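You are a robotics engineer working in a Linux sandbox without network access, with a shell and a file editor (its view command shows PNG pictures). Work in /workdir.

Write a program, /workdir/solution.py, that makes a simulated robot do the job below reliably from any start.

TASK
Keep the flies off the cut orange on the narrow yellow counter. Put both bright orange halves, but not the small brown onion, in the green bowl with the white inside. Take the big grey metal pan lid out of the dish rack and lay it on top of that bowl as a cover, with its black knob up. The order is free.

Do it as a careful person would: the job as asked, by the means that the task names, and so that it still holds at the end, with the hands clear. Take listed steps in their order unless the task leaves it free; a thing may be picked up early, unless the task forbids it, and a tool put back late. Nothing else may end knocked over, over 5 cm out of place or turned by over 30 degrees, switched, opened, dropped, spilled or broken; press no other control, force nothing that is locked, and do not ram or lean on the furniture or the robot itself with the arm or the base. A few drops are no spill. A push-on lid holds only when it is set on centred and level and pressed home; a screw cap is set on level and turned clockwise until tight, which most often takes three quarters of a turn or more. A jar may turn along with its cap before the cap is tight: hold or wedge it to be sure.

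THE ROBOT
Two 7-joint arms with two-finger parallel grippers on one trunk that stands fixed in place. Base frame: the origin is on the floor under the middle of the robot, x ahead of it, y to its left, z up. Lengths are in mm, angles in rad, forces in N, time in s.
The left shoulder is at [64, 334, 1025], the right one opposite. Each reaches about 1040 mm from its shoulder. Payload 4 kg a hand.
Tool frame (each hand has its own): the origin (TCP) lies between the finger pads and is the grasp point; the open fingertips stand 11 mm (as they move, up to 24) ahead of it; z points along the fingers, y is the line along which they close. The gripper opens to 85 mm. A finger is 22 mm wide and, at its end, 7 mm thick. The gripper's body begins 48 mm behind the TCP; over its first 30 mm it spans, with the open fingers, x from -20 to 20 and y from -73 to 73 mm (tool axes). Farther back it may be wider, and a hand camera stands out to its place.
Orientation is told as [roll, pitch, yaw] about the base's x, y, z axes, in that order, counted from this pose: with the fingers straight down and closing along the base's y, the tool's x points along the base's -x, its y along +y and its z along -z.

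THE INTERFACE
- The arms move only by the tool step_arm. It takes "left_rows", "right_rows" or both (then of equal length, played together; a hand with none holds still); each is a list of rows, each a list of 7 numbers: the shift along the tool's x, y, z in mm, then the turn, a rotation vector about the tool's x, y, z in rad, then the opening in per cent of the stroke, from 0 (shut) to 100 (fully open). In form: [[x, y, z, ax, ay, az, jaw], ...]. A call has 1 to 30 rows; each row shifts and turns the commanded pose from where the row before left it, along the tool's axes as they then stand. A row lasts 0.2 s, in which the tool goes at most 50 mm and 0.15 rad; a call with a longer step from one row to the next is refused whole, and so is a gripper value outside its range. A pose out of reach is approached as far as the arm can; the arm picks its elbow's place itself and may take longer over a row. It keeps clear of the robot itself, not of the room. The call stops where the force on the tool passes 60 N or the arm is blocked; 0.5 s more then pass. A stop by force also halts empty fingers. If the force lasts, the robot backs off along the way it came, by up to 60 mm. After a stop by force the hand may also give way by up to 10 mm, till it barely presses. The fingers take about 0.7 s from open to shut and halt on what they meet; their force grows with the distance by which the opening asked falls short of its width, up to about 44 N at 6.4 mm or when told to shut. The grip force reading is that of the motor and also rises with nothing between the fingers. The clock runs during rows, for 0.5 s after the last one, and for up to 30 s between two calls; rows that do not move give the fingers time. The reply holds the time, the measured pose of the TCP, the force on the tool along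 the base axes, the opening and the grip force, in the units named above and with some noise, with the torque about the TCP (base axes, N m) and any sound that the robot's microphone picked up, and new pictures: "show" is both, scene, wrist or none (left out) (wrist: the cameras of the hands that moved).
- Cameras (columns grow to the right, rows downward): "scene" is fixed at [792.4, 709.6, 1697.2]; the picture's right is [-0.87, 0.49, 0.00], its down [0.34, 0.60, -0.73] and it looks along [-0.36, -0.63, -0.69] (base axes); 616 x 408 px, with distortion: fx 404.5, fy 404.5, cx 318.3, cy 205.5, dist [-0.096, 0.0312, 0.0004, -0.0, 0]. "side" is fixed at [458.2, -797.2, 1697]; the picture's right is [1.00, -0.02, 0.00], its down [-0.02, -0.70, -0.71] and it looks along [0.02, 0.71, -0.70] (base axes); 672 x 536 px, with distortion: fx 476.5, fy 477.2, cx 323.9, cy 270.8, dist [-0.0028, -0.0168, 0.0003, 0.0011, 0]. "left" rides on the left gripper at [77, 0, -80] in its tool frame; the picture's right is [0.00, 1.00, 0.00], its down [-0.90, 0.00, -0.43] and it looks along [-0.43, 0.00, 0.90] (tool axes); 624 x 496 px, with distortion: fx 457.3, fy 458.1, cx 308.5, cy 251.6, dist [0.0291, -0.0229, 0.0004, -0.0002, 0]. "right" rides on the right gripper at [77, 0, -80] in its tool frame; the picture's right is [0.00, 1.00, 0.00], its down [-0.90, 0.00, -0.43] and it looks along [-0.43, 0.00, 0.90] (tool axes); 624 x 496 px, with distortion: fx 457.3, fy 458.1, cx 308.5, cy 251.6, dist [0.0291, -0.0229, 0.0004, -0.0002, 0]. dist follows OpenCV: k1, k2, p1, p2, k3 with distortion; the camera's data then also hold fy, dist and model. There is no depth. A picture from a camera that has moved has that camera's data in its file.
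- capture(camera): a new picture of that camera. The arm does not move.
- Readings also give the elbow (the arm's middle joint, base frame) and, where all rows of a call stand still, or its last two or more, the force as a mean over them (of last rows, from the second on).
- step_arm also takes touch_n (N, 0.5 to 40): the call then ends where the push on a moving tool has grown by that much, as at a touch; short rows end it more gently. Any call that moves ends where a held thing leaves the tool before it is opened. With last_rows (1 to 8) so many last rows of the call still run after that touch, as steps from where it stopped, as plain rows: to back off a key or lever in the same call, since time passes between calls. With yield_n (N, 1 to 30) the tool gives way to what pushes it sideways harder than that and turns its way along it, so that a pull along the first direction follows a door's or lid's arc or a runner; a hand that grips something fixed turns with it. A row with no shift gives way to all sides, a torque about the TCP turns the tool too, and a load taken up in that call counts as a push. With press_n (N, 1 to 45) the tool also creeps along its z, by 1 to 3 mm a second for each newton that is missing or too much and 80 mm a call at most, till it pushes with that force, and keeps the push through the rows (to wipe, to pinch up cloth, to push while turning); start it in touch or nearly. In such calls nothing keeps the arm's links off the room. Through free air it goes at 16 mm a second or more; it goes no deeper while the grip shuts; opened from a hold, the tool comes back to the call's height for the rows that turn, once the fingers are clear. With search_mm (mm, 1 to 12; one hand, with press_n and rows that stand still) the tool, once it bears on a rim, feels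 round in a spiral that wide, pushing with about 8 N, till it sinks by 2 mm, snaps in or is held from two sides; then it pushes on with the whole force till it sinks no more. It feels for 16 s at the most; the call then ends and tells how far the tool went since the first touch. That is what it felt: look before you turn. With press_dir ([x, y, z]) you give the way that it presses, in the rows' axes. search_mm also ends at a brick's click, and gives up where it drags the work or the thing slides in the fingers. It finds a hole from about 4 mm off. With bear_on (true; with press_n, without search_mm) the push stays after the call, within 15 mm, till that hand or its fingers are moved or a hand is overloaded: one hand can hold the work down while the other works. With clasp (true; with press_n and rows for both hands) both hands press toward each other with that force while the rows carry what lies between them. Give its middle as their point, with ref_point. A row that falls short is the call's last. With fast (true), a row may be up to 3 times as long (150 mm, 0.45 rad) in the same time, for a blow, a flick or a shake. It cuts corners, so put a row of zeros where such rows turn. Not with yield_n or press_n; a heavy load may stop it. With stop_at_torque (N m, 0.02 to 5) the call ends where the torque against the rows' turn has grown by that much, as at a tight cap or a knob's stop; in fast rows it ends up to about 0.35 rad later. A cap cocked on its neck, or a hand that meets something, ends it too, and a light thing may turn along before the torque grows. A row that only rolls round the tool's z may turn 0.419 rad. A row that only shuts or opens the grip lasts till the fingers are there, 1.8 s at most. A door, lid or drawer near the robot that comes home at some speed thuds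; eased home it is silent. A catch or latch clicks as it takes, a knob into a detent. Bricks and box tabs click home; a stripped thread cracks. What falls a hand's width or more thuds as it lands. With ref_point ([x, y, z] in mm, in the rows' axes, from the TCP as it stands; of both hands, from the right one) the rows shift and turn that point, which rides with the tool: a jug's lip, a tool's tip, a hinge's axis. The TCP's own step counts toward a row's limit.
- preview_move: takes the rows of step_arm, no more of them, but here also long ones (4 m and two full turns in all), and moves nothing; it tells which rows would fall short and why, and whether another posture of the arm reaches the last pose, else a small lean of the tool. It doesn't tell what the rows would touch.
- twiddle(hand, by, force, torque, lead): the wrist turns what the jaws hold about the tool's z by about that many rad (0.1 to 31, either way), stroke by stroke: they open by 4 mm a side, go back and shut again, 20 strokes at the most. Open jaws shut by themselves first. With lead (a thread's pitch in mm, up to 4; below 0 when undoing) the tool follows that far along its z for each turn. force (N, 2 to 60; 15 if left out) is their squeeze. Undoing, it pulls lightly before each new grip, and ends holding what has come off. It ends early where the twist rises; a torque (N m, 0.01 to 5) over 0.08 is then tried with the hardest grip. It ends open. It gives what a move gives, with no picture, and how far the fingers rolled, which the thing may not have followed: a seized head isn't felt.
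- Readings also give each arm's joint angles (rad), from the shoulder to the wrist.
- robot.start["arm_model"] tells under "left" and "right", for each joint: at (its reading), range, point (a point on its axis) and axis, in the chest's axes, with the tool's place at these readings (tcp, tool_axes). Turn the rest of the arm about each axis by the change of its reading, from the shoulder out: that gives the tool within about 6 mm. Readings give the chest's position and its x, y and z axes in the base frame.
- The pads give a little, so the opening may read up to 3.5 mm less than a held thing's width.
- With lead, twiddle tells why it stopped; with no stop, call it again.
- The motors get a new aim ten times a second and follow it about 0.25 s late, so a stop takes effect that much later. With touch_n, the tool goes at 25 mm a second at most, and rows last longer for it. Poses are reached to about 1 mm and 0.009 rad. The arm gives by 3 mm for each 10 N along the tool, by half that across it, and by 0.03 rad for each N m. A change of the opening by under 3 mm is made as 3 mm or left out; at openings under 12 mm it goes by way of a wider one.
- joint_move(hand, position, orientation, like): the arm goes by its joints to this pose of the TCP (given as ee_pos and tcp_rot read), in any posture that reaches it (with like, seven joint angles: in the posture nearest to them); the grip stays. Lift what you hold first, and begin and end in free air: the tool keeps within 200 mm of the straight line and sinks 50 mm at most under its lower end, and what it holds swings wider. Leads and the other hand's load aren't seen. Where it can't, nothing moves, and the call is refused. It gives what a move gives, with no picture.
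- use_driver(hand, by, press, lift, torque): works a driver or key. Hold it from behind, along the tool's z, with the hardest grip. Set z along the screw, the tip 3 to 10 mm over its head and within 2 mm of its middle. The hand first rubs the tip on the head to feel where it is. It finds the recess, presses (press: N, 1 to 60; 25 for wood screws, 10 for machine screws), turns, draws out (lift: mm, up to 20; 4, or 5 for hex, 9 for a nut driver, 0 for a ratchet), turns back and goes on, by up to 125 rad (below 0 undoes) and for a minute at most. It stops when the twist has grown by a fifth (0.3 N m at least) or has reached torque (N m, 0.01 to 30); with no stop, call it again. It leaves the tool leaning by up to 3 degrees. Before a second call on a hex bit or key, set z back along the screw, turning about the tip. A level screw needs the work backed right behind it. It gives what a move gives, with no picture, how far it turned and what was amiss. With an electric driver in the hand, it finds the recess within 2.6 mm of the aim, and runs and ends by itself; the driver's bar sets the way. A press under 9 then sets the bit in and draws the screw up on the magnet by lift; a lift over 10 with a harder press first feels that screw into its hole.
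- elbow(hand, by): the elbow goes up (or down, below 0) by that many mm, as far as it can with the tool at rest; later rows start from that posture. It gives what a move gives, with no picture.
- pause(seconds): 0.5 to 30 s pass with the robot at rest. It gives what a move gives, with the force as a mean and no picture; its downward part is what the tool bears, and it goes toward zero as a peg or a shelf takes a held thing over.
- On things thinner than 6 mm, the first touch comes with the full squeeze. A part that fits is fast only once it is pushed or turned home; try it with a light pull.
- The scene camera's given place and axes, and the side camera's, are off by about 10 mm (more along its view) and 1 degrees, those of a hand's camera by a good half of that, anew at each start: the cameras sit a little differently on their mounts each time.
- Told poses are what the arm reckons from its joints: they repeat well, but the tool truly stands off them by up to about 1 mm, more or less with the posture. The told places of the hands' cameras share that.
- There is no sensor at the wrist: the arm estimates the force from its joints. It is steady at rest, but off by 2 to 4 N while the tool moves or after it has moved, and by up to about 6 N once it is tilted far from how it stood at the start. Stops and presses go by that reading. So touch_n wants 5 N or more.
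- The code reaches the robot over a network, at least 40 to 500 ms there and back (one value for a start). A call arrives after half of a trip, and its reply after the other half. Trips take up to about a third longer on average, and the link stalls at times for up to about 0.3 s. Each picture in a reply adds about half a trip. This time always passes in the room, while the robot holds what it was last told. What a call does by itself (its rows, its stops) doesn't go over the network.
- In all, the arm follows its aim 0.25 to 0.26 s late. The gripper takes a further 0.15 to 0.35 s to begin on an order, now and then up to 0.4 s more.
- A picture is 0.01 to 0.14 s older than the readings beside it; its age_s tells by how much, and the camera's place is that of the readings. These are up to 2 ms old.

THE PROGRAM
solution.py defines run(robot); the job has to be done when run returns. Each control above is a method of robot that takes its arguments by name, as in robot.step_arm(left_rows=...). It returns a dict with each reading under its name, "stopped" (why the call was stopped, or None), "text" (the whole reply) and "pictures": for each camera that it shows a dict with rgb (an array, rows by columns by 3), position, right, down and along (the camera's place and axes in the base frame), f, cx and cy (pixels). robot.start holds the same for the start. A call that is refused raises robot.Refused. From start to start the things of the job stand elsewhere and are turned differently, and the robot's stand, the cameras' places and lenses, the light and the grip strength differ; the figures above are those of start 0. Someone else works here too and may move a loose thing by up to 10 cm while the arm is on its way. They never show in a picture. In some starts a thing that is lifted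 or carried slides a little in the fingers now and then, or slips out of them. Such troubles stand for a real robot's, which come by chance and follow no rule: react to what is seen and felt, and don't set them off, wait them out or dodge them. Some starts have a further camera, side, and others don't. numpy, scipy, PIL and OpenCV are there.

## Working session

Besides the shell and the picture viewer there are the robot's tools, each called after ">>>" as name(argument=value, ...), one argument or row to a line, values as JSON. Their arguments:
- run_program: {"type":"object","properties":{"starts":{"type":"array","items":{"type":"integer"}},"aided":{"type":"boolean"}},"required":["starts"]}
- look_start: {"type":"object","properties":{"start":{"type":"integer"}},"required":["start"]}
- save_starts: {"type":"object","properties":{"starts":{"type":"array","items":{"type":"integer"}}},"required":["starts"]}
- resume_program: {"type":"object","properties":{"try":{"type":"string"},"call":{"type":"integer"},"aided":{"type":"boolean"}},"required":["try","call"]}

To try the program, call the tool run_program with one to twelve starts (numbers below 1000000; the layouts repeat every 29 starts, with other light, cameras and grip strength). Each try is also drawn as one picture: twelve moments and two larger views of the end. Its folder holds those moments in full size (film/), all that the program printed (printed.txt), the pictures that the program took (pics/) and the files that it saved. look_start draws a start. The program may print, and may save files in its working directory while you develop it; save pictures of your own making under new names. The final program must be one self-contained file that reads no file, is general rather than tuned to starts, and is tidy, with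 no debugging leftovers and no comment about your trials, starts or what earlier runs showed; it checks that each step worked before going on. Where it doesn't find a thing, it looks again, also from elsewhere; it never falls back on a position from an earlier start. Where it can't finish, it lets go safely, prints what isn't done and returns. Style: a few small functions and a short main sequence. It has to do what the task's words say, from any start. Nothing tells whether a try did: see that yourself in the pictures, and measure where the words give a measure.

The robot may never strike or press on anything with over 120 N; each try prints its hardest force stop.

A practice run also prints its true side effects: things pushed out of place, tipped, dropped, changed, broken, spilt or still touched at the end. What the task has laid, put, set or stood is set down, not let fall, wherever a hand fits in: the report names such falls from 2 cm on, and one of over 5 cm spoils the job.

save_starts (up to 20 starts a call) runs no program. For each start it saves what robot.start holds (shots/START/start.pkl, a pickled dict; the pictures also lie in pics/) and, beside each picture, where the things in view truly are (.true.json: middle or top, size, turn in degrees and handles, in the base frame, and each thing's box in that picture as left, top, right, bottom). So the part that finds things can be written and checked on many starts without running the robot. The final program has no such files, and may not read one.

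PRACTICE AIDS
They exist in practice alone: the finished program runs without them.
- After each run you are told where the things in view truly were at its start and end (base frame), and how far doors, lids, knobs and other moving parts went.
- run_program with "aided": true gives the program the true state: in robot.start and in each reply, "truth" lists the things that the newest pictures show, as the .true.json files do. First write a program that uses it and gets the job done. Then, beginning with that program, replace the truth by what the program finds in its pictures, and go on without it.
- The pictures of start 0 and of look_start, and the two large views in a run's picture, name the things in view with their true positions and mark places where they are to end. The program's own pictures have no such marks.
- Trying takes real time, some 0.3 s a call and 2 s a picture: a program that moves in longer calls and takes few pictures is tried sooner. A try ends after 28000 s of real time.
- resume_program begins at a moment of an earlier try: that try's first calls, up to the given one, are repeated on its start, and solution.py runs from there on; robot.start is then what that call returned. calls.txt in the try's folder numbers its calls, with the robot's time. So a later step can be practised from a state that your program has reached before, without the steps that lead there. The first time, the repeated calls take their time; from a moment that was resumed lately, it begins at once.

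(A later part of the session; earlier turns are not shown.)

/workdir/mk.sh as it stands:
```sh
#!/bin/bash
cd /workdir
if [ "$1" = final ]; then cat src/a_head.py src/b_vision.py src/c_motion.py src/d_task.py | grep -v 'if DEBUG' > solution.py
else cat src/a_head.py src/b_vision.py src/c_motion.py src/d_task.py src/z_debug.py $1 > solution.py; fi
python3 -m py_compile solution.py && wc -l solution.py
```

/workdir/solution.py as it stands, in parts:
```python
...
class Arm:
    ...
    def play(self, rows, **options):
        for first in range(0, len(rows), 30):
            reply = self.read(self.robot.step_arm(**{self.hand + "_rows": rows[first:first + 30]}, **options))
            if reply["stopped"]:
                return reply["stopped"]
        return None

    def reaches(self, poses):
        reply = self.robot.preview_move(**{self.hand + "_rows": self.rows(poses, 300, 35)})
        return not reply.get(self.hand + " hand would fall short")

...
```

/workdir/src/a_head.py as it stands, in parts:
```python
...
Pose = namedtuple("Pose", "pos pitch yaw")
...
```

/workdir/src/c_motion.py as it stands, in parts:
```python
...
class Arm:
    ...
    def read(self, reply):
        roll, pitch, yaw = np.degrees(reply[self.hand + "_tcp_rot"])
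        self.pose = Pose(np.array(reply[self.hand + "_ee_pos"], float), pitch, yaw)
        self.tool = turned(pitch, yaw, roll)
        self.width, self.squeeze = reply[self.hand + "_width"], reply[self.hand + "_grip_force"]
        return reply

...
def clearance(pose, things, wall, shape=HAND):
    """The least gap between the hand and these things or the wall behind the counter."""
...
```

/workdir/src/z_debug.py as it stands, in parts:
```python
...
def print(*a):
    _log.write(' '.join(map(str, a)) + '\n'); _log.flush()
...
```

>>> run_program(
  starts=[58212,58181,67,65],
  aided=true,
)

```text
start 58212: the program ran to its end; ended at 333 s after 175 calls; force stops 0; side effects: none; picture: runs/033_start58212/film.png
truly, at the start (base frame, mm): orange half middle [650.0, -290.0, 914.0], turned -11.0 degrees; enamel bowl middle [607.0, -86.0, 925.0], turned 141.0 degrees; orange half middle [589.0, -689.0, 914.0], turned -167.0 degrees; pan lid middle [655.0, 465.0, 1030.0], turned 180.0 degrees; left hutch door middle [776.0, -303.0, 1199.0], slid to 0.0 (shut 0.0, open 500.0)
truly, at the end (base frame, mm): orange half middle [622.0, -115.0, 923.0], turned 52.0 degrees; enamel bowl middle [607.0, -86.0, 925.0], turned 141.0 degrees; orange half middle [593.0, -57.0, 935.0], turned 137.0 degrees; pan lid middle [611.0, -82.0, 978.0], turned 169.0 degrees; left hutch door middle [776.0, -303.0, 1199.0], slid to 0.0 (shut 0.0, open 500.0); salad bowl middle [755.0, 245.0, 1002.0], turned 0.0 degrees; onion middle [613.0, -583.0, 921.0], turned 0.0 degrees; mixing bowl middle [755.0, 245.0, 962.0], turned 0.0 degrees
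truly, parts that move: left hutch door slides from 0 (shut) to 500 (open) mm: 0 at the start, 0 to 0 on the way, 0 at the end; right hutch door slides from 0 (shut) to 500 (open) mm: 0 at the start, 0 to 0 on the way, 0 at the end; counter drawer slides from 0 (shut) to 312 (open) mm: 45 at the start, 45 to 45 on the way, 45 at the end

start 58181: the program ran to its end; ended at 296 s after 153 calls; force stops 0; side effects: none; picture: runs/033_start58181/film.png
truly, at the start (base frame, mm): orange half middle [668.0, -460.0, 914.0], turned 136.0 degrees; enamel bowl middle [579.0, -173.0, 925.0], turned 2.0 degrees; orange half middle [589.0, -806.0, 914.0], turned 73.0 degrees; pan lid middle [655.0, 415.0, 1030.0], turned 180.0 degrees; dish soap bottle middle [785.0, 38.0, 1026.0], turned 0.0 degrees; salad bowl middle [755.0, 195.0, 1002.0], turned 0.0 degrees; mixing bowl middle [755.0, 195.0, 962.0], turned 0.0 degrees; left hutch door middle [776.0, -353.0, 1199.0], slid to 0.0 (shut 0.0, open 500.0)
truly, at the end (base frame, mm): orange half middle [588.0, -206.0, 924.0], turned -123.0 degrees; enamel bowl middle [579.0, -173.0, 925.0], turned 2.0 degrees; orange half middle [570.0, -143.0, 935.0], turned -135.0 degrees; pan lid middle [576.0, -172.0, 979.0], turned 160.0 degrees; left hutch door middle [776.0, -353.0, 1199.0], slid to 0.0 (shut 0.0, open 500.0); salad bowl middle [755.0, 195.0, 1002.0], turned 0.0 degrees
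truly, parts that move: left hutch door slides from 0 (shut) to 500 (open) mm: 0 at the start, 0 to 0 on the way, 0 at the end; right hutch door slides from 0 (shut) to 500 (open) mm: 0 at the start, 0 to 0 on the way, 0 at the end; counter drawer slides from 0 (shut) to 312 (open) mm: 45 at the start, 45 to 45 on the way, 45 at the end

start 67: the program ran to its end; ended at 281 s after 153 calls; force stops 0; side effects: none; picture: runs/033_start67/film.png
truly, at the start (base frame, mm): orange half middle [650.0, -290.0, 914.0], turned -11.0 degrees; enamel bowl middle [607.0, -86.0, 925.0], turned 141.0 degrees; orange half middle [589.0, -689.0, 914.0], turned -167.0 degrees; pan lid middle [655.0, 465.0, 1030.0], turned 180.0 degrees
truly, at the end (base frame, mm): orange half middle [621.0, -116.0, 923.0], turned 55.0 degrees; enamel bowl middle [607.0, -86.0, 925.0], turned 141.0 degrees; orange half middle [589.0, -60.0, 936.0], turned 137.0 degrees; pan lid middle [602.0, -89.0, 978.0], turned 167.0 degrees; left hutch door middle [776.0, -303.0, 1199.0], slid to 0.0 (shut 0.0, open 500.0); salad bowl middle [755.0, 245.0, 1002.0], turned 0.0 degrees; onion middle [613.0, -583.0, 921.0], turned 0.0 degrees; mixing bowl middle [755.0, 245.0, 962.0], turned 0.0 degrees
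truly, parts that move: left hutch door slides from 0 (shut) to 500 (open) mm: 0 at the start, 0 to 0 on the way, 0 at the end; right hutch door slides from 0 (shut) to 500 (open) mm: 0 at the start, 0 to 0 on the way, 0 at the end; counter drawer slides from 0 (shut) to 312 (open) mm: 45 at the start, 45 to 45 on the way, 45 at the end

start 65: the program ran to its end; ended at 418 s after 198 calls; force stops 0; side effects: none; picture: runs/033_start65/film.png
truly, at the start (base frame, mm): orange half middle [668.0, -460.0, 914.0], turned 136.0 degrees; enamel bowl middle [579.0, -173.0, 925.0], turned 2.0 degrees; orange half middle [589.0, -806.0, 914.0], turned 73.0 degrees; pan lid middle [655.0, 415.0, 1030.0], turned 180.0 degrees
truly, at the end (base frame, mm): orange half middle [573.0, -206.0, 923.0], turned -110.0 degrees; enamel bowl middle [579.0, -173.0, 925.0], turned 2.0 degrees; orange half middle [584.0, -142.0, 935.0], turned -149.0 degrees; pan lid middle [579.0, -173.0, 978.0], turned 159.0 degrees; left hutch door middle [776.0, -353.0, 1199.0], slid to 0.0 (shut 0.0, open 500.0); salad bowl middle [755.0, 195.0, 1002.0], turned 0.0 degrees
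truly, parts that move: left hutch door slides from 0 (shut) to 500 (open) mm: 0 at the start, 0 to 0 on the way, 0 at the end; right hutch door slides from 0 (shut) to 500 (open) mm: 0 at the start, 0 to 0 on the way, 0 at the end; counter drawer slides from 0 (shut) to 312 (open) mm: 45 at the start, 45 to 45 on the way, 45 at the end
```

```bash
cd /workdir && python3 slips.py 033; python3 - <<'E'
import re,glob,numpy as np
for d in sorted(glob.glob('runs/033_*')):
    L=open(d+'/log.txt').read().split('\n'); print('==',d,[l[:60] for l in L if l.startswith('Trying')])
    for i,l in enumerate(L):
        m=re.match(r' r  3  \[(\d+),(-\d+),(\d+)\] p(\S+) y(\S+) w(\S+)/6',l)
        if m and int(m[2])<-640:
            for x in L[i:i+9]:
                if x.startswith((' r','   best','   unre')): print('  ',re.sub(r' q\[.*?\]','',x)[:130])
E
python3 - <<'E'
import numpy as np, cand_v5 as S
for grip,onion,back in ((S.Pose(np.array([586.,-693,918]),-42,50),[613,-583,921.],736),(S.Pose(np.array([586.,-809,918]),-42,40),[613,-711,921.],732)):
    for yaw in (-60,-40,-20,0,20,40,50,60,70):
        p=grip._replace(pos=np.array(onion)+[72,-55,45],yaw=yaw); print(yaw,round(S.clearance(p,[],back)),end='; ')
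    print()
E
```

```text
033_65 turn [582,-810,915] p-42 w68.4/64 g12.8 -> +3s 6/39 [583,-809,1012] p-42 [593,-804,914] t0
033_65 turn [643,-544,937] p-0 w68.7/64 g15.8 -> +3s 6/11 [638,-525,956] p22 [651,-525,914] t176
== runs/033_start58181 []
    r  3  [586,-808,916] p-42 y30 w67.5/64 g13.0 F[2,2,0] t120 
      best_pose [ 627. -513.  933.] p65 y90 clear 47
    r 34  [626,-513,1010] p65 y91 w67.5/64 g13.1 F[5,1,-3] t130 
    r 16t [628,-512,932] p65 y90 w67.5/64 g13.2 F[5,2,-5] t134 
    r  3  [628,-512,932] p65 y90 w84.8/85 g0.0 F[6,0,-4] t136 
== runs/033_start58212 []
    r  3  [586,-694,917] p-42 y50 w67.7/64 g10.7 F[-4,-2,2] t154 
    r  3  [586,-694,917] p-42 y50 w66.2/61 g18.5 F[-3,-2,1] t156 
      best_pose [ 630. -448.  934.] p65 y90 clear 48
    r 33  [632,-447,1012] p65 y89 w66.2/61 g19.0 F[2,3,-4] t165 
    r 16t [629,-448,933] p65 y90 w66.2/61 g19.0 F[1,3,-3] t169 
    r  3  [629,-448,933] p65 y90 w85.3/85 g0.2 F[1,3,-3] t170 
    r  3  [586,-694,917] p-42 y50 w66.2/61 g18.5 F[-3,-2,1] t156 
      best_pose [ 630. -448.  934.] p65 y90 clear 48
    r 33  [632,-447,1012] p65 y89 w66.2/61 g19.0 F[2,3,-4] t165 
    r 16t [629,-448,933] p65 y90 w66.2/61 g19.0 F[1,3,-3] t169 
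    r  3  [629,-448,933] p65 y90 w85.3/85 g0.2 F[1,3,-3] t170 
    r  7  [629,-417,959] p65 y90 w85.3/85 g0.0 F[2,2,-2] t173 
== runs/033_start65 ['Trying again: stopped in row 6 (right hand): the held thing ', 'Trying again: stopped in row 6 (right hand): the held thing ']
    r  3  [582,-810,915] p-42 y30 w68.4/64 g12.8 F[-2,-1,0] t135 
      best_pose [ 630. -520.  934.] p65 y90 clear 48
    r 39  [583,-809,1012] p-42 y30 w63.9/64 g0.1 F[0,-3,0] t138 stopped in row 6 (right hand): the held thing left the tool; the comm
    r  3  [583,-810,1012] p-42 y30 w84.9/85 g0.1 F[0,0,-1] t140 
    r  7  [562,-821,1049] p-42 y30 w84.9/85 g0.1 F[0,1,-3] t142 
    r  8  [549,-826,1079] p-38 y30 w85.2/85 g0.0 F[-1,-1,0] t144 
    r  3  [586,-806,917] p-42 y30 w67.2/64 g10.0 F[-1,-2,1] t188 
    r  3  [586,-807,917] p-42 y30 w66.3/61 g16.4 F[-1,-1,2] t189 
      best_pose [ 629. -516.  933.] p65 y90 clear 49
    r 34  [629,-518,1010] p65 y90 w64.8/61 g11.7 F[-1,-2,-2] t199 
    r 16t [630,-516,933] p65 y91 w64.8/61 g12.1 F[-2,0,1] t203 
    r  3  [586,-807,917] p-42 y30 w66.3/61 g16.4 F[-1,-1,2] t189 
      best_pose [ 629. -516.  933.] p65 y90 clear 49
    r 34  [629,-518,1010] p65 y90 w64.8/61 g11.7 F[-1,-2,-2] t199 
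    r 16t [630,-516,933] p65 y91 w64.8/61 g12.1 F[-2,0,1] t203 
    r  3  [630,-516,932] p65 y91 w85.2/85 g0.1 F[-2,-1,0] t204 
== runs/033_start67 []
    r  3  [586,-694,917] p-42 y50 w67.2/64 g10.3 F[-2,0,1] t115 
    r  3  [587,-693,917] p-42 y50 w66.4/61 g17.1 F[-1,-1,1] t117 
      best_pose [ 628. -446.  933.] p65 y90 clear 48
    r 33  [628,-445,1010] p65 y90 w66.4/61 g16.4 F[0,-3,2] t126 
    r 16t [628,-446,932] p65 y90 w66.4/61 g16.2 F[3,-4,4] t129 
    r  3  [587,-693,917] p-42 y50 w66.4/61 g17.1 F[-1,-1,1] t117 
      best_pose [ 628. -446.  933.] p65 y90 clear 48
    r 33  [628,-445,1010] p65 y90 w66.4/61 g16.4 F[0,-3,2] t126 
    r 16t [628,-446,932] p65 y90 w66.4/61 g16.2 F[3,-4,4] t129 
    r  3  [628,-446,932] p65 y90 w85.2/85 g0.1 F[1,-4,6] t131 
-60 17; -40 29; -20 41; 0 57; 20 41; 40 29; 50 24; 60 17; 70 9; 
-60 13; -40 25; -20 37; 0 53; 20 37; 40 25; 50 20; 60 13; 70 5; 
```

```bash
cd /workdir && ./mk.sh final && cmp solution.py cand_v5.py && diff final_v2.py solution.py | grep '^>' ; awk 'length>125' solution.py | wc -l; grep -c -i -E "debug|truth|pickle|open\(" solution.py; python3 -m pyflakes solution.py 2>&1 | head -5
```

```text
944 solution.py
> BOWL_R, RIM_R = 75.0, 73.5
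> CLIPPED = 0.96  # a brighter pixel may be overexposed, which falsifies its hue
>     """The thin green ring around a white inside: the share of it that shows, and its middle."""
>     tint = np.maximum(np.log(green / np.maximum(red, blue)), -0.1)
>     line = cv2.morphologyEx(tint, cv2.MORPH_TOPHAT, np.ones((11, 11), np.uint8)) * seen
>     slope = np.dstack(np.gradient(np.minimum(line, 0.15)))
>     middle = np.array(np.unravel_index(ring_votes(slope, RIM_R - 2, 2).argmax(), seen.shape), float)
>     radii = RIM_R + np.arange(-5, 5.1, 0.25)
>     across = map_coordinates(line, cells, order=1)
>     on_rim = (across.max(1) > 0.08) & (map_coordinates(red / green, cells[..., 0], order=1) > 0.8)
>     rim = (middle + spokes * radii[across.argmax(1), None])[on_rim]
>     fit = least_squares(lambda c: np.linalg.norm(rim - c, axis=1) - RIM_R, middle, loss="cauchy")
>     peel = hue[(bright > 0.1) & (bright < CLIPPED) & (pale < 0.05) & (hue > 0.15) & (hue < 0.36)]
>     _, pale, hue = shades(view)
>     normals = tangents(view, filled((hue > 3.4 * scene.peel) & (pale < 0.36), 600), view.free)[1]
>     hue[(bright > CLIPPED) & (hue > 1.7) & (pale < 0.07)] = 1.7  # and overexposed flesh by its deep colour
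>         core = cv2.circle(0 * body, (u, v), int(0.8 * depth[v, u]), 1, -1) > 0
>             brown = ((hue > 1.14) & (hue < 1.47) & (bright < CLIPPED))[core].mean() > 0.6
> def past_onion(arm, held, goal, scene):
>     """Poses that lead the held half behind the onion, not over it, if it is in the way and the hand has room there."""
>     for onion in (fruit.centre for fruit in scene.fruit if fruit.kind == "onion"):
>         before, after = arm.pose.pos[1] - onion[1], goal.pos[1] - onion[1]
>         poses = [arm.pose._replace(pos=onion + [75, y, 40] - arm.tool @ held) for y in np.clip([before, after], -55, 55)]
>         if before * after < 0 and clearance(poses[0], [], scene.back) > 8 and arm.reaches(poses):
>             return poses
>     return []
> 
> 
> def carry(arm, held, goal, things, detour=()):
>         way = [raised(pose, z) for pose in (arm.pose, *detour)]
>         way += arm.route(raised(goal, z), way[-1])
>     carry(arm, held, shifted(goal, 18 * UP), things, past_onion(arm, held, goal, scene))
0
0
python3.13: No module named pyflakes
```

>>> run_program(
  starts=[87004,87047,87007,87038,87103,87136,87167,87198,87229,87259,87296,87327],
)

```text
start 87004: the program ran to its end; ended at 301 s after 165 calls; force stops 0; side effects: orange half broken; picture: runs/034_start87004/film.png
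truly, at the start (base frame, mm): orange half middle [513.0, -237.0, 914.0], turned -87.0 degrees; enamel bowl middle [570.0, -93.0, 925.0], turned 177.0 degrees; orange half middle [517.0, -384.0, 914.0], turned -27.0 degrees; pan lid middle [605.0, 415.0, 1030.0], turned 180.0 degrees; left hutch door middle [726.0, -353.0, 1199.0], slid to 0.0 (shut 0.0, open 500.0); salad bowl middle [705.0, 195.0, 1002.0], turned 0.0 degrees; onion middle [563.0, -511.0, 921.0], turned 0.0 degrees; dish soap bottle middle [735.0, 38.0, 1026.0], turned 0.0 degrees; mixing bowl middle [705.0, 195.0, 962.0], turned 0.0 degrees
truly, at the end (base frame, mm): orange half middle [590.0, -120.0, 923.0], turned 75.0 degrees; enamel bowl middle [570.0, -93.0, 925.0], turned 177.0 degrees; orange half middle [551.0, -68.0, 933.0], turned 29.0 degrees; pan lid middle [567.0, -95.0, 978.0], turned 165.0 degrees; left hutch door middle [726.0, -353.0, 1199.0], slid to 0.0 (shut 0.0, open 500.0); onion middle [563.0, -511.0, 921.0], turned 0.0 degrees; salad bowl middle [705.0, 195.0, 1002.0], turned 0.0 degrees; mixing bowl middle [705.0, 195.0, 962.0], turned 0.0 degrees; dish rack middle [765.0, 320.0, 953.0], turned 0.0 degrees
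truly, parts that move: left hutch door slides from 0 (shut) to 500 (open) mm: 0 at the start, 0 to 0 on the way, 0 at the end; counter drawer slides from 0 (shut) to 312 (open) mm: 45 at the start, 45 to 45 on the way, 45 at the end; right hutch door slides from 0 (shut) to 500 (open) mm: 0 at the start, 0 to 0 on the way, 0 at the end
Done: both halves are in the bowl, under the lid.

start 87047: the program ran to its end; ended at 254 s after 149 calls; force stops 0; side effects: none; picture: runs/034_start87047/film.png
truly, at the start (base frame, mm): orange half middle [524.0, -431.0, 914.0], turned -172.0 degrees; enamel bowl middle [538.0, -147.0, 925.0], turned -3.0 degrees; orange half middle [506.0, -619.0, 914.0], turned 147.0 degrees; pan lid middle [605.0, 365.0, 1030.0], turned 180.0 degrees; dish soap bottle middle [735.0, -12.0, 1026.0], turned 0.0 degrees; salad bowl middle [705.0, 145.0, 1002.0], turned 0.0 degrees; mixing bowl middle [705.0, 145.0, 962.0], turned 0.0 degrees; left hutch door middle [726.0, -403.0, 1199.0], slid to 0.0 (shut 0.0, open 500.0)
truly, at the end (base frame, mm): orange half middle [567.0, -163.0, 924.0], turned -146.0 degrees; enamel bowl middle [538.0, -147.0, 925.0], turned -3.0 degrees; orange half middle [511.0, -130.0, 935.0], turned 96.0 degrees; pan lid middle [538.0, -146.0, 979.0], turned 160.0 degrees; left hutch door middle [726.0, -403.0, 1199.0], slid to 0.0 (shut 0.0, open 500.0); salad bowl middle [705.0, 145.0, 1002.0], turned 0.0 degrees; mixing bowl middle [705.0, 145.0, 962.0], turned 0.0 degrees
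truly, parts that move: left hutch door slides from 0 (shut) to 500 (open) mm: 0 at the start, 0 to 0 on the way, 0 at the end; counter drawer slides from 0 (shut) to 312 (open) mm: 45 at the start, 45 to 45 on the way, 45 at the end; right hutch door slides from 0 (shut) to 500 (open) mm: 0 at the start, 0 to 0 on the way, 0 at the end
Done: both halves are in the bowl, under the lid.

start 87007: the program ran to its end; ended at 283 s after 156 calls; force stops 0; side effects: none; picture: runs/034_start87007/film.png
truly, at the start (base frame, mm): orange half middle [668.0, -460.0, 914.0], turned 136.0 degrees; enamel bowl middle [579.0, -173.0, 925.0], turned 2.0 degrees; orange half middle [589.0, -806.0, 914.0], turned 73.0 degrees; pan lid middle [655.0, 415.0, 1030.0], turned 180.0 degrees; dish soap bottle middle [785.0, 38.0, 1026.0], turned 0.0 degrees; salad bowl middle [755.0, 195.0, 1002.0], turned 0.0 degrees; mixing bowl middle [755.0, 195.0, 962.0], turned 0.0 degrees
truly, at the end (base frame, mm): orange half middle [574.0, -206.0, 923.0], turned -128.0 degrees; enamel bowl middle [579.0, -173.0, 925.0], turned 2.0 degrees; orange half middle [584.0, -141.0, 935.0], turned -134.0 degrees; pan lid middle [578.0, -172.0, 979.0], turned 161.0 degrees; left hutch door middle [776.0, -353.0, 1199.0], slid to 0.0 (shut 0.0, open 500.0); salad bowl middle [755.0, 195.0, 1002.0], turned 0.0 degrees
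truly, parts that move: left hutch door slides from 0 (shut) to 500 (open) mm: 0 at the start, 0 to 0 on the way, 0 at the end; right hutch door slides from 0 (shut) to 500 (open) mm: 0 at the start, 0 to 0 on the way, 0 at the end; counter drawer slides from 0 (shut) to 312 (open) mm: 45 at the start, 45 to 45 on the way, 45 at the end
Done: both halves are in the bowl, under the lid.

start 87038: the program ran to its end; ended at 346 s after 192 calls; force stops 0; side effects: none; picture: runs/034_start87038/film.png
truly, at the start (base frame, mm): orange half middle [650.0, -290.0, 914.0], turned -11.0 degrees; enamel bowl middle [607.0, -86.0, 925.0], turned 141.0 degrees; orange half middle [589.0, -689.0, 914.0], turned -167.0 degrees; pan lid middle [655.0, 465.0, 1030.0], turned 180.0 degrees; left hutch door middle [776.0, -303.0, 1199.0], slid to 0.0 (shut 0.0, open 500.0)
truly, at the end (base frame, mm): orange half middle [628.0, -111.0, 923.0], turned 67.0 degrees; enamel bowl middle [607.0, -86.0, 925.0], turned 140.0 degrees; orange half middle [586.0, -62.0, 936.0], turned 137.0 degrees; pan lid middle [608.0, -87.0, 978.0], turned 169.0 degrees; left hutch door middle [776.0, -303.0, 1199.0], slid to 0.0 (shut 0.0, open 500.0); salad bowl middle [755.0, 245.0, 1002.0], turned 0.0 degrees; onion middle [613.0, -583.0, 921.0], turned 0.0 degrees; mixing bowl middle [755.0, 245.0, 962.0], turned 0.0 degrees
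truly, parts that move: left hutch door slides from 0 (shut) to 500 (open) mm: 0 at the start, 0 to 0 on the way, 0 at the end; right hutch door slides from 0 (shut) to 500 (open) mm: 0 at the start, 0 to 0 on the way, 0 at the end; counter drawer slides from 0 (shut) to 312 (open) mm: 45 at the start, 45 to 45 on the way, 45 at the end
Trying again: the half is no longer where it was seen
Done: both halves are in the bowl, under the lid.

start 87103: the program ran to its end; ended at 328 s after 149 calls; force stops 0; side effects: none; picture: runs/034_start87103/film.png
truly, at the start (base frame, mm): orange half middle [630.0, -366.0, 914.0], turned 152.0 degrees; enamel bowl middle [610.0, -106.0, 925.0], turned 12.0 degrees; orange half middle [565.0, -501.0, 914.0], turned 153.0 degrees; pan lid middle [655.0, 415.0, 1030.0], turned 180.0 degrees; dish soap bottle middle [785.0, 38.0, 1026.0], turned 0.0 degrees; salad bowl middle [755.0, 195.0, 1002.0], turned 0.0 degrees; mixing bowl middle [755.0, 195.0, 962.0], turned 0.0 degrees
truly, at the end (base frame, mm): orange half middle [640.0, -119.0, 923.0], turned -125.0 degrees; enamel bowl middle [610.0, -106.0, 925.0], turned 12.0 degrees; orange half middle [582.0, -91.0, 935.0], turned -143.0 degrees; pan lid middle [613.0, -107.0, 978.0], turned 167.0 degrees; left hutch door middle [776.0, -353.0, 1199.0], slid to 0.0 (shut 0.0, open 500.0); salad bowl middle [755.0, 195.0, 1002.0], turned 0.0 degrees; onion middle [613.0, -614.0, 921.0], turned 0.0 degrees
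truly, parts that move: left hutch door slides from 0 (shut) to 500 (open) mm: 0 at the start, 0 to 0 on the way, 0 at the end; right hutch door slides from 0 (shut) to 500 (open) mm: 0 at the start, 0 to 0 on the way, 0 at the end; counter drawer slides from 0 (shut) to 312 (open) mm: 45 at the start, 45 to 45 on the way, 45 at the end
Done: both halves are in the bowl, under the lid.

start 87136: the program ran to its end; ended at 378 s after 212 calls; force stops 0; side effects: none; picture: runs/034_start87136/film.png
truly, at the start (base frame, mm): orange half middle [682.0, -317.0, 914.0], turned 14.0 degrees; enamel bowl middle [587.0, -123.0, 925.0], turned 110.0 degrees; orange half middle [650.0, -452.0, 914.0], turned 39.0 degrees; pan lid middle [655.0, 465.0, 1030.0], turned 180.0 degrees; left hutch door middle [776.0, -303.0, 1199.0], slid to 0.0 (shut 0.0, open 500.0)
truly, at the end (base frame, mm): orange half middle [602.0, -150.0, 924.0], turned -31.0 degrees; enamel bowl middle [586.0, -121.0, 925.0], turned 111.0 degrees; orange half middle [573.0, -92.0, 935.0], turned -30.0 degrees; pan lid middle [586.0, -121.0, 979.0], turned 164.0 degrees; left hutch door middle [776.0, -303.0, 1199.0], slid to 0.0 (shut 0.0, open 500.0); salad bowl middle [755.0, 245.0, 1002.0], turned 0.0 degrees; mixing bowl middle [755.0, 245.0, 962.0], turned 0.0 degrees
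truly, parts that move: left hutch door slides from 0 (shut) to 500 (open) mm: 0 at the start, 0 to 0 on the way, 0 at the end; right hutch door slides from 0 (shut) to 500 (open) mm: 0 at the start, 0 to 0 on the way, 0 at the end; counter drawer slides from 0 (shut) to 312 (open) mm: 45 at the start, 45 to 45 on the way, 45 at the end
Trying again: stopped in row 4 (right hand): the held thing left the tool; the commanded pose is now the measured one
Trying again: the half is no longer where it was seen
Done: both halves are in the bowl, under the lid.

start 87167: the program ran to its end; ended at 376 s after 210 calls; force stops 0; side effects: none; picture: runs/034_start87167/film.png
truly, at the start (base frame, mm): orange half middle [527.0, -690.0, 914.0], turned -164.0 degrees; enamel bowl middle [536.0, -139.0, 925.0], turned -77.0 degrees; orange half middle [631.0, -696.0, 914.0], turned 108.0 degrees; pan lid middle [605.0, 365.0, 1030.0], turned 180.0 degrees; dish soap bottle middle [735.0, -12.0, 1026.0], turned 0.0 degrees; salad bowl middle [705.0, 145.0, 1002.0], turned 0.0 degrees; mixing bowl middle [705.0, 145.0, 962.0], turned 0.0 degrees; left hutch door middle [726.0, -403.0, 1199.0], slid to 0.0 (shut 0.0, open 500.0)
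truly, at the end (base frame, mm): orange half middle [555.0, -163.0, 923.0], turned 162.0 degrees; enamel bowl middle [533.0, -137.0, 925.0], turned -76.0 degrees; orange half middle [513.0, -112.0, 935.0], turned 134.0 degrees; pan lid middle [529.0, -137.0, 978.0], turned 161.0 degrees; left hutch door middle [726.0, -403.0, 1199.0], slid to 0.0 (shut 0.0, open 500.0); salad bowl middle [705.0, 145.0, 1002.0], turned 0.0 degrees; mixing bowl middle [705.0, 145.0, 962.0], turned 0.0 degrees
truly, parts that move: left hutch door slides from 0 (shut) to 500 (open) mm: 0 at the start, 0 to 0 on the way, 0 at the end; counter drawer slides from 0 (shut) to 312 (open) mm: 45 at the start, 45 to 45 on the way, 45 at the end; right hutch door slides from 0 (shut) to 500 (open) mm: 0 at the start, 0 to 0 on the way, 0 at the end
Trying again: the half is no longer where it was seen
Trying again: stopped in row 10 (right hand): the held thing left the tool; the commanded pose is now the measured one
Trying again: stopped in row 21 (right hand): the held thing left the tool; the commanded pose is now the measured one
Done: both halves are in the bowl, under the lid.

start 87198: the program ran to its end; ended at 274 s after 150 calls; force stops 0; side effects: none; picture: runs/034_start87198/film.png
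truly, at the start (base frame, mm): orange half middle [506.0, -455.0, 914.0], turned -61.0 degrees; enamel bowl middle [556.0, -116.0, 925.0], turned -37.0 degrees; orange half middle [627.0, -583.0, 914.0], turned -77.0 degrees; pan lid middle [605.0, 365.0, 1030.0], turned 180.0 degrees; dish soap bottle middle [735.0, -12.0, 1026.0], turned 0.0 degrees; salad bowl middle [705.0, 145.0, 1002.0], turned 0.0 degrees; mixing bowl middle [705.0, 145.0, 962.0], turned 0.0 degrees
truly, at the end (base frame, mm): orange half middle [583.0, -137.0, 924.0], turned 77.0 degrees; enamel bowl middle [556.0, -116.0, 925.0], turned -37.0 degrees; orange half middle [531.0, -97.0, 935.0], turned -17.0 degrees; pan lid middle [555.0, -117.0, 979.0], turned 162.0 degrees; left hutch door middle [726.0, -403.0, 1199.0], slid to 0.0 (shut 0.0, open 500.0); salad bowl middle [704.0, 145.0, 1002.0], turned 0.0 degrees; mixing bowl middle [704.0, 145.0, 962.0], turned 0.0 degrees
truly, parts that move: left hutch door slides from 0 (shut) to 500 (open) mm: 0 at the start, 0 to 0 on the way, 0 at the end; counter drawer slides from 0 (shut) to 312 (open) mm: 45 at the start, 45 to 45 on the way, 45 at the end; right hutch door slides from 0 (shut) to 500 (open) mm: 0 at the start, 0 to 0 on the way, 0 at the end
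Done: both halves are in the bowl, under the lid.

start 87229: the program ran to its end; ended at 290 s after 151 calls; force stops 0; side effects: none; picture: runs/034_start87229/film.png
truly, at the start (base frame, mm): orange half middle [551.0, -536.0, 914.0], turned 92.0 degrees; enamel bowl middle [583.0, -356.0, 925.0], turned 45.0 degrees; orange half middle [534.0, -731.0, 914.0], turned -99.0 degrees; pan lid middle [605.0, 365.0, 1030.0], turned 180.0 degrees; left hutch door middle [726.0, -403.0, 1199.0], slid to 0.0 (shut 0.0, open 500.0); dish soap bottle middle [735.0, -12.0, 1026.0], turned 0.0 degrees; salad bowl middle [705.0, 145.0, 1002.0], turned 0.0 degrees; mixing bowl middle [705.0, 145.0, 962.0], turned 0.0 degrees
truly, at the end (base frame, mm): orange half middle [603.0, -381.0, 923.0], turned -3.0 degrees; enamel bowl middle [582.0, -356.0, 925.0], turned 45.0 degrees; orange half middle [565.0, -329.0, 935.0], turned -37.0 degrees; pan lid middle [583.0, -355.0, 978.0], turned 152.0 degrees; left hutch door middle [726.0, -403.0, 1199.0], slid to 0.0 (shut 0.0, open 500.0); salad bowl middle [705.0, 145.0, 1002.0], turned 0.0 degrees; mixing bowl middle [705.0, 145.0, 962.0], turned 0.0 degrees
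truly, parts that move: left hutch door slides from 0 (shut) to 500 (open) mm: 0 at the start, 0 to 0 on the way, 0 at the end; counter drawer slides from 0 (shut) to 312 (open) mm: 45 at the start, 45 to 45 on the way, 45 at the end; right hutch door slides from 0 (shut) to 500 (open) mm: 0 at the start, 0 to 0 on the way, 0 at the end
Done: both halves are in the bowl, under the lid.

start 87259: the program ran to its end; ended at 330 s after 192 calls; force stops 0; side effects: none; picture: runs/034_start87259/film.png
truly, at the start (base frame, mm): orange half middle [506.0, -283.0, 914.0], turned 70.0 degrees; enamel bowl middle [558.0, -112.0, 925.0], turned 16.0 degrees; orange half middle [610.0, -414.0, 914.0], turned -161.0 degrees; pan lid middle [605.0, 415.0, 1030.0], turned 180.0 degrees; salad bowl middle [705.0, 195.0, 1002.0], turned 0.0 degrees; dish soap bottle middle [735.0, 38.0, 1026.0], turned 0.0 degrees; mixing bowl middle [705.0, 195.0, 962.0], turned 0.0 degrees; left hutch door middle [726.0, -353.0, 1199.0], slid to 0.0 (shut 0.0, open 500.0)
truly, at the end (base frame, mm): orange half middle [545.0, -143.0, 924.0], turned -33.0 degrees; enamel bowl middle [558.0, -113.0, 925.0], turned 16.0 degrees; orange half middle [571.0, -84.0, 935.0], turned -147.0 degrees; pan lid middle [552.0, -114.0, 979.0], turned 162.0 degrees; left hutch door middle [726.0, -353.0, 1199.0], slid to 0.0 (shut 0.0, open 500.0); onion middle [563.0, -550.0, 921.0], turned 0.0 degrees; salad bowl middle [705.0, 195.0, 1002.0], turned 0.0 degrees; mixing bowl middle [705.0, 195.0, 962.0], turned 0.0 degrees
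truly, parts that move: left hutch door slides from 0 (shut) to 500 (open) mm: 0 at the start, 0 to 0 on the way, 0 at the end; counter drawer slides from 0 (shut) to 312 (open) mm: 45 at the start, 45 to 45 on the way, 45 at the end; right hutch door slides from 0 (shut) to 500 (open) mm: 0 at the start, 0 to 0 on the way, 0 at the end
Trying again: stopped in row 4 (right hand): the held thing left the tool; the commanded pose is now the measured one
Trying again: stopped in row 28 (right hand): the held thing left the tool; the commanded pose is now the measured one
Done: both halves are in the bowl, under the lid.

start 87296: the program ran to its end; ended at 248 s after 149 calls; force stops 0; side effects: none; picture: runs/034_start87296/film.png
truly, at the start (base frame, mm): orange half middle [529.0, -231.0, 914.0], turned 48.0 degrees; enamel bowl middle [563.0, 26.0, 925.0], turned -164.0 degrees; orange half middle [589.0, -416.0, 914.0], turned -162.0 degrees; pan lid middle [605.0, 515.0, 1030.0], turned 180.0 degrees; left hutch door middle [726.0, -253.0, 1199.0], slid to 0.0 (shut 0.0, open 500.0); dish soap bottle middle [735.0, 138.0, 1026.0], turned 0.0 degrees; salad bowl middle [705.0, 295.0, 1002.0], turned 0.0 degrees
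truly, at the end (base frame, mm): orange half middle [583.0, 3.0, 923.0], turned -19.0 degrees; enamel bowl middle [561.0, 27.0, 925.0], turned -164.0 degrees; orange half middle [541.0, 51.0, 935.0], turned 159.0 degrees; pan lid middle [560.0, 26.0, 979.0], turned 173.0 degrees; left hutch door middle [726.0, -253.0, 1199.0], slid to 0.0 (shut 0.0, open 500.0); salad bowl middle [705.0, 295.0, 1002.0], turned 0.0 degrees; onion middle [563.0, -527.0, 921.0], turned 0.0 degrees; mixing bowl middle [705.0, 295.0, 962.0], turned 0.0 degrees; dish soap bottle middle [735.0, 138.0, 1026.0], turned 0.0 degrees
truly, parts that move: left hutch door slides from 0 (shut) to 500 (open) mm: 0 at the start, 0 to 0 on the way, 0 at the end; counter drawer slides from 0 (shut) to 312 (open) mm: 45 at the start, 45 to 45 on the way, 45 at the end; right hutch door slides from 0 (shut) to 500 (open) mm: 0 at the start, 0 to 0 on the way, 0 at the end
Done: both halves are in the bowl, under the lid.

start 87327: the program ran to its end; ended at 267 s after 149 calls; force stops 0; side effects: none; picture: runs/034_start87327/film.png
truly, at the start (base frame, mm): orange half middle [626.0, -473.0, 914.0], turned 168.0 degrees; enamel bowl middle [530.0, -145.0, 925.0], turned 95.0 degrees; orange half middle [497.0, -522.0, 915.0], turned -41.0 degrees; pan lid middle [605.0, 365.0, 1030.0], turned 180.0 degrees; dish soap bottle middle [735.0, -12.0, 1026.0], turned 0.0 degrees; salad bowl middle [705.0, 145.0, 1002.0], turned 0.0 degrees; mixing bowl middle [705.0, 145.0, 962.0], turned 0.0 degrees; onion middle [563.0, -731.0, 921.0], turned 0.0 degrees
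truly, at the end (base frame, mm): orange half middle [558.0, -164.0, 923.0], turned -131.0 degrees; enamel bowl middle [530.0, -145.0, 925.0], turned 95.0 degrees; orange half middle [504.0, -127.0, 935.0], turned 52.0 degrees; pan lid middle [532.0, -145.0, 978.0], turned 161.0 degrees; left hutch door middle [726.0, -403.0, 1199.0], slid to 0.0 (shut 0.0, open 500.0); salad bowl middle [705.0, 145.0, 1002.0], turned 0.0 degrees; mixing bowl middle [705.0, 145.0, 962.0], turned 0.0 degrees
truly, parts that move: left hutch door slides from 0 (shut) to 500 (open) mm: 0 at the start, 0 to 0 on the way, 0 at the end; counter drawer slides from 0 (shut) to 312 (open) mm: 45 at the start, 45 to 45 on the way, 45 at the end; right hutch door slides from 0 (shut) to 500 (open) mm: 0 at the start, 0 to 0 on the way, 0 at the end
Done: both halves are in the bowl, under the lid.
```

```bash
cd /workdir && cp solution.py final_v5.py && cut -d' ' -f1,2,4 runs/034_start87004/calls.txt | sed 's/preview_move/pv/;s/step_arm/st/;s/capture/CAP/;s/ [0-9.]* / /' | tr '\n' ';'; python3 - <<'E'
from PIL import Image,ImageDraw
import glob
Q=sorted(glob.glob('/workdir/runs/034_start87004/pics/*_right.png'))[1:]
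print(len(Q))
o=Image.new('RGB',(200*6,159*5))
for i,p in enumerate(Q[:30]):
    m=Image.open(p).convert('RGB').resize((200,159)); ImageDraw.Draw(m).text((4,4),p.split('/')[-1][:3],fill=(255,0,0)); o.paste(m,(200*(i%6),159*(i//6)))
o.save('/workdir/peek4.png')
E
```

```text
1 joint_move;2 joint_move;3 pv;4 st;5 CAP;6 pv;7 st;8 CAP;9 pv;10 st;11 CAP;12 pv;13 st;14 st;15 CAP;16 st;17 st;18 st;19 pv;20 st;21 st;22 st;23 st;24 st;25 pv;26 st;27 st;28 CAP;29 pv;30 st;31 CAP;32 pv;33 st;34 CAP;35 pv;36 pv;37 st;38 CAP;39 st;40 st;41 st;42 st;43 pv;44 st;45 CAP;46 st;47 st;48 st;49 st;50 st;51 pv;52 st;53 CAP;54 pv;55 st;56 CAP;57 pv;58 st;59 CAP;60 pv;61 st;62 CAP;63 st;64 st;65 st;66 pv;67 st;68 st;69 st;70 st;71 st;72 pv;73 st;74 CAP;75 pv;76 st;77 CAP;78 pv;79 st;80 CAP;81 pv;82 pv;83 st;84 CAP;85 st;86 st;87 pv;88 st;89 CAP;90 st;91 st;92 st;93 st;94 st;95 pv;96 st;97 CAP;98 pv;99 st;100 CAP;101 pv;102 st;103 CAP;104 pv;105 st;106 CAP;107 pv;108 st;109 CAP;110 pv;111 st;112 CAP;113 pv;114 st;115 CAP;116 pv;117 st;118 st;119 joint_move;120 pv;121 st;122 CAP;123 pv;124 st;125 CAP;126 pv;127 st;128 CAP;129 pv;130 st;131 CAP;132 pv;133 st;134 CAP;135 st;136 st;137 st;138 st;139 st;140 st;141 st;142 st;143 st;144 CAP;145 st;146 CAP;147 st;148 CAP;149 st;150 st;151 pv;152 st;153 CAP;154 pv;155 st;156 CAP;157 CAP;158 st;159 st;160 st;161 joint_move;162 st;163 st;164 st;165 joint_move;29
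```

View /workdir/peek4.png

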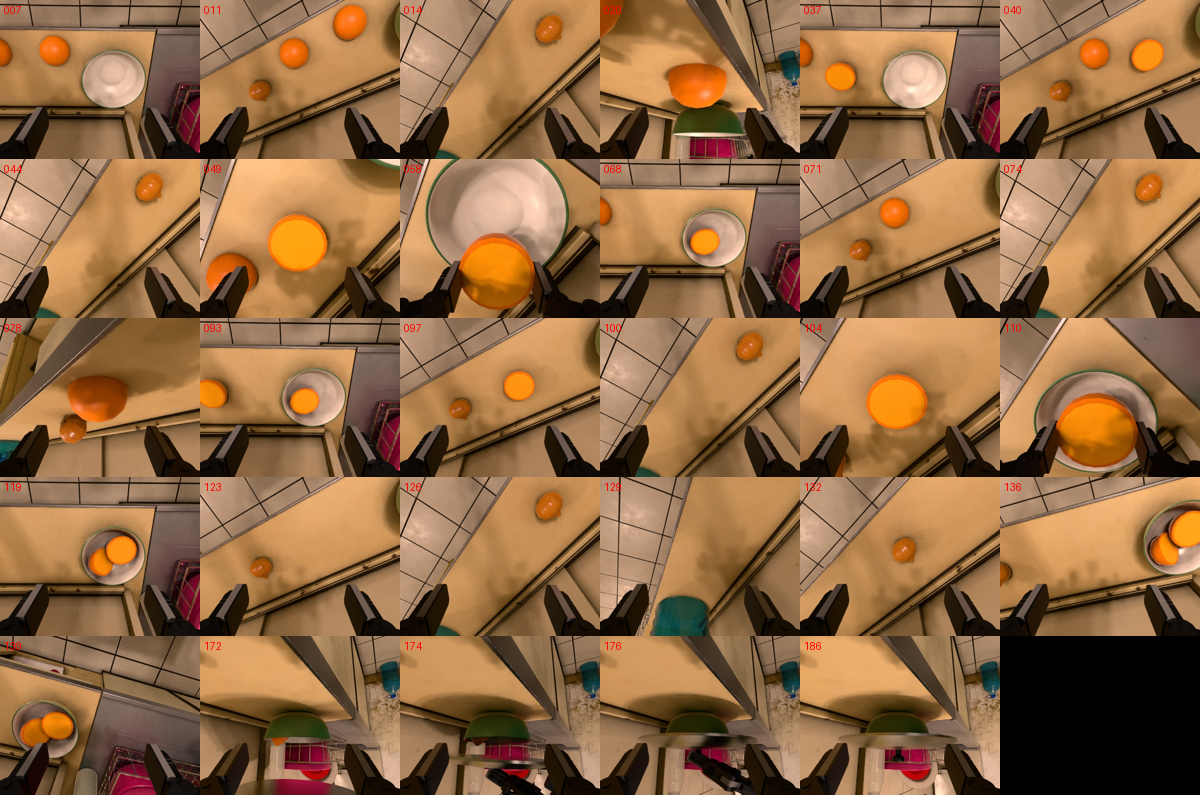

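```bash
cd /workdir && cat > solution.py <<'E'
def run(robot):
    s = robot.start
    print({k: s[k] for k in ("clock", "right_ee_pos", "right_width", "right_grip_force", "right_wrist_force", "left_wrist_force")})
E
```

```text
(no output)
```

>>> resume_program(
  try="034_start87004",
  call=41,
)

```text
start 87004: the program ran to its end; ended at 95 s after 0 calls; force stops 0; side effects: orange half broken; orange half is still touched; picture: runs/035_start87004/film.png
truly, at the start (base frame, mm): orange half middle [513.0, -237.0, 914.0], turned -87.0 degrees; enamel bowl middle [570.0, -93.0, 925.0], turned 177.0 degrees; orange half middle [517.0, -384.0, 914.0], turned -27.0 degrees; pan lid middle [605.0, 415.0, 1030.0], turned 180.0 degrees; left hutch door middle [726.0, -353.0, 1199.0], slid to 0.0 (shut 0.0, open 500.0); salad bowl middle [705.0, 195.0, 1002.0], turned 0.0 degrees; onion middle [563.0, -511.0, 921.0], turned 0.0 degrees; dish soap bottle middle [735.0, 38.0, 1026.0], turned 0.0 degrees; mixing bowl middle [705.0, 195.0, 962.0], turned 0.0 degrees
truly, at the end (base frame, mm): orange half middle [570.0, -274.0, 914.0], turned 91.0 degrees; enamel bowl middle [570.0, -93.0, 925.0], turned 177.0 degrees; orange half middle [517.0, -384.0, 914.0], turned -27.0 degrees; pan lid middle [605.0, 415.0, 1030.0], turned 180.0 degrees; counter drawer middle [644.0, -298.0, 751.0], slid to 45.0 (shut 0.0, open 312.0); onion middle [563.0, -511.0, 921.0], turned 0.0 degrees; left hutch door middle [726.0, -353.0, 1199.0], slid to 0.0 (shut 0.0, open 500.0); dish soap bottle middle [735.0, 38.0, 1026.0], turned 0.0 degrees; salad bowl middle [705.0, 195.0, 1002.0], turned 0.0 degrees; mixing bowl middle [705.0, 195.0,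 962.0], turned 0.0 degrees; dish rack middle [765.0, 320.0, 953.0], turned 0.0 degrees
truly, parts that move: left hutch door slides from 0 (shut) to 500 (open) mm: 0 at the start, 0 to 0 on the way, 0 at the end; counter drawer slides from 0 (shut) to 312 (open) mm: 45 at the start, 45 to 45 on the way, 45 at the end; right hutch door slides from 0 (shut) to 500 (open) mm: 0 at the start, 0 to 0 on the way, 0 at the end
{'clock': 94.9, 'right_ee_pos': [570.9, -275.9, 936.3], 'right_width': 63.7, 'right_grip_force': 7.7, 'right_wrist_force': [0.9, -0.6, 4.1], 'left_wrist_force': [0.8, 0.9, 0.3]}
```

>>> resume_program(
  try="034_start87004",
  call=42,
)

```text
start 87004: the program ran to its end; ended at 97 s after 0 calls; force stops 0; side effects: orange half broken; orange half is still touched; picture: runs/036_start87004/film.png
truly, at the start (base frame, mm): orange half middle [513.0, -237.0, 914.0], turned -87.0 degrees; enamel bowl middle [570.0, -93.0, 925.0], turned 177.0 degrees; orange half middle [517.0, -384.0, 914.0], turned -27.0 degrees; pan lid middle [605.0, 415.0, 1030.0], turned 180.0 degrees; left hutch door middle [726.0, -353.0, 1199.0], slid to 0.0 (shut 0.0, open 500.0); salad bowl middle [705.0, 195.0, 1002.0], turned 0.0 degrees; onion middle [563.0, -511.0, 921.0], turned 0.0 degrees; dish soap bottle middle [735.0, 38.0, 1026.0], turned 0.0 degrees; mixing bowl middle [705.0, 195.0, 962.0], turned 0.0 degrees
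truly, at the end (base frame, mm): orange half middle [570.0, -274.0, 914.0], turned 91.0 degrees; enamel bowl middle [570.0, -93.0, 925.0], turned 177.0 degrees; orange half middle [517.0, -384.0, 914.0], turned -27.0 degrees; pan lid middle [605.0, 415.0, 1030.0], turned 180.0 degrees; counter drawer middle [644.0, -298.0, 751.0], slid to 45.0 (shut 0.0, open 312.0); onion middle [563.0, -511.0, 921.0], turned 0.0 degrees; left hutch door middle [726.0, -353.0, 1199.0], slid to 0.0 (shut 0.0, open 500.0); dish soap bottle middle [735.0, 38.0, 1026.0], turned 0.0 degrees; salad bowl middle [705.0, 195.0, 1002.0], turned 0.0 degrees; mixing bowl middle [705.0, 195.0, 962.0], turned 0.0 degrees; dish rack middle [765.0, 320.0, 953.0], turned 0.0 degrees
truly, parts that move: left hutch door slides from 0 (shut) to 500 (open) mm: 0 at the start, 0 to 0 on the way, 0 at the end; counter drawer slides from 0 (shut) to 312 (open) mm: 45 at the start, 45 to 45 on the way, 45 at the end
{'clock': 97.0, 'right_ee_pos': [570.9, -275.9, 936.8], 'right_width': 62.3, 'right_grip_force': 17.0, 'right_wrist_force': [0.9, -0.7, 4.3], 'left_wrist_force': [0.9, 0.9, 0.5]}
```

>>> resume_program(
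  try="034_start87004",
  call=17,
)

```text
start 87004: the program ran to its end; ended at 51 s after 0 calls; force stops 0; side effects: orange half is still touched; picture: runs/037_start87004/film.png
truly, at the start (base frame, mm): orange half middle [513.0, -237.0, 914.0], turned -87.0 degrees; enamel bowl middle [570.0, -93.0, 925.0], turned 177.0 degrees; orange half middle [517.0, -384.0, 914.0], turned -27.0 degrees; pan lid middle [605.0, 415.0, 1030.0], turned 180.0 degrees; left hutch door middle [726.0, -353.0, 1199.0], slid to 0.0 (shut 0.0, open 500.0); salad bowl middle [705.0, 195.0, 1002.0], turned 0.0 degrees; onion middle [563.0, -511.0, 921.0], turned 0.0 degrees; dish soap bottle middle [735.0, 38.0, 1026.0], turned 0.0 degrees; mixing bowl middle [705.0, 195.0, 962.0], turned 0.0 degrees
truly, at the end (base frame, mm): orange half middle [514.0, -237.0, 914.0], turned -87.0 degrees; enamel bowl middle [570.0, -93.0, 925.0], turned 177.0 degrees; orange half middle [517.0, -384.0, 914.0], turned -27.0 degrees; pan lid middle [605.0, 415.0, 1030.0], turned 180.0 degrees; counter drawer middle [644.0, -298.0, 751.0], slid to 45.0 (shut 0.0, open 312.0); onion middle [563.0, -511.0, 921.0], turned 0.0 degrees; dish soap bottle middle [735.0, 38.0, 1026.0], turned 0.0 degrees; left hutch door middle [726.0, -353.0, 1199.0], slid to 0.0 (shut 0.0, open 500.0); salad bowl middle [705.0, 195.0, 1002.0], turned 0.0 degrees; mixing bowl middle [705.0, 195.0, 962.0], turned 0.0 degrees; dish rack middle [765.0, 320.0, 953.0], turned 0.0 degrees
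truly, parts that move: left hutch door slides from 0 (shut) to 500 (open) mm: 0 at the start, 0 to 0 on the way, 0 at the end; counter drawer slides from 0 (shut) to 312 (open) mm: 45 at the start, 45 to 45 on the way, 45 at the end; right hutch door slides from 0 (shut) to 500 (open) mm: 0 at the start, 0 to 0 on the way, 0 at the end
{'clock': 50.5, 'right_ee_pos': [511.4, -242.4, 917.2], 'right_width': 67.3, 'right_grip_force': 10.7, 'right_wrist_force': [0.6, 1.7, 5.1], 'left_wrist_force': [0.9, 1.0, 1.1]}
```

>>> resume_program(
  try="034_start87004",
  call=18,
)

```text
start 87004: the program ran to its end; ended at 53 s after 0 calls; force stops 0; side effects: orange half is still touched; picture: runs/038_start87004/film.png
truly, at the start (base frame, mm): orange half middle [513.0, -237.0, 914.0], turned -87.0 degrees; enamel bowl middle [570.0, -93.0, 925.0], turned 177.0 degrees; orange half middle [517.0, -384.0, 914.0], turned -27.0 degrees; pan lid middle [605.0, 415.0, 1030.0], turned 180.0 degrees; left hutch door middle [726.0, -353.0, 1199.0], slid to 0.0 (shut 0.0, open 500.0); salad bowl middle [705.0, 195.0, 1002.0], turned 0.0 degrees; onion middle [563.0, -511.0, 921.0], turned 0.0 degrees; dish soap bottle middle [735.0, 38.0, 1026.0], turned 0.0 degrees; mixing bowl middle [705.0, 195.0, 962.0], turned 0.0 degrees
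truly, at the end (base frame, mm): orange half middle [514.0, -237.0, 914.0], turned -87.0 degrees; enamel bowl middle [570.0, -93.0, 925.0], turned 177.0 degrees; orange half middle [517.0, -384.0, 914.0], turned -27.0 degrees; pan lid middle [605.0, 415.0, 1030.0], turned 180.0 degrees; counter drawer middle [644.0, -298.0, 751.0], slid to 45.0 (shut 0.0, open 312.0); onion middle [563.0, -511.0, 921.0], turned 0.0 degrees; dish soap bottle middle [735.0, 38.0, 1026.0], turned 0.0 degrees; left hutch door middle [726.0, -353.0, 1199.0], slid to 0.0 (shut 0.0, open 500.0); salad bowl middle [705.0, 195.0, 1002.0], turned 0.0 degrees; mixing bowl middle [705.0, 195.0, 962.0], turned 0.0 degrees; dish rack middle [765.0, 320.0, 953.0], turned 0.0 degrees
truly, parts that move: left hutch door slides from 0 (shut) to 500 (open) mm: 0 at the start, 0 to 0 on the way, 0 at the end; counter drawer slides from 0 (shut) to 312 (open) mm: 45 at the start, 45 to 45 on the way, 45 at the end
{'clock': 52.6, 'right_ee_pos': [511.2, -242.7, 917.5], 'right_width': 64.1, 'right_grip_force': 11.8, 'right_wrist_force': [-0.3, 0.6, 5.4], 'left_wrist_force': [0.9, 1.0, 1.1]}
```

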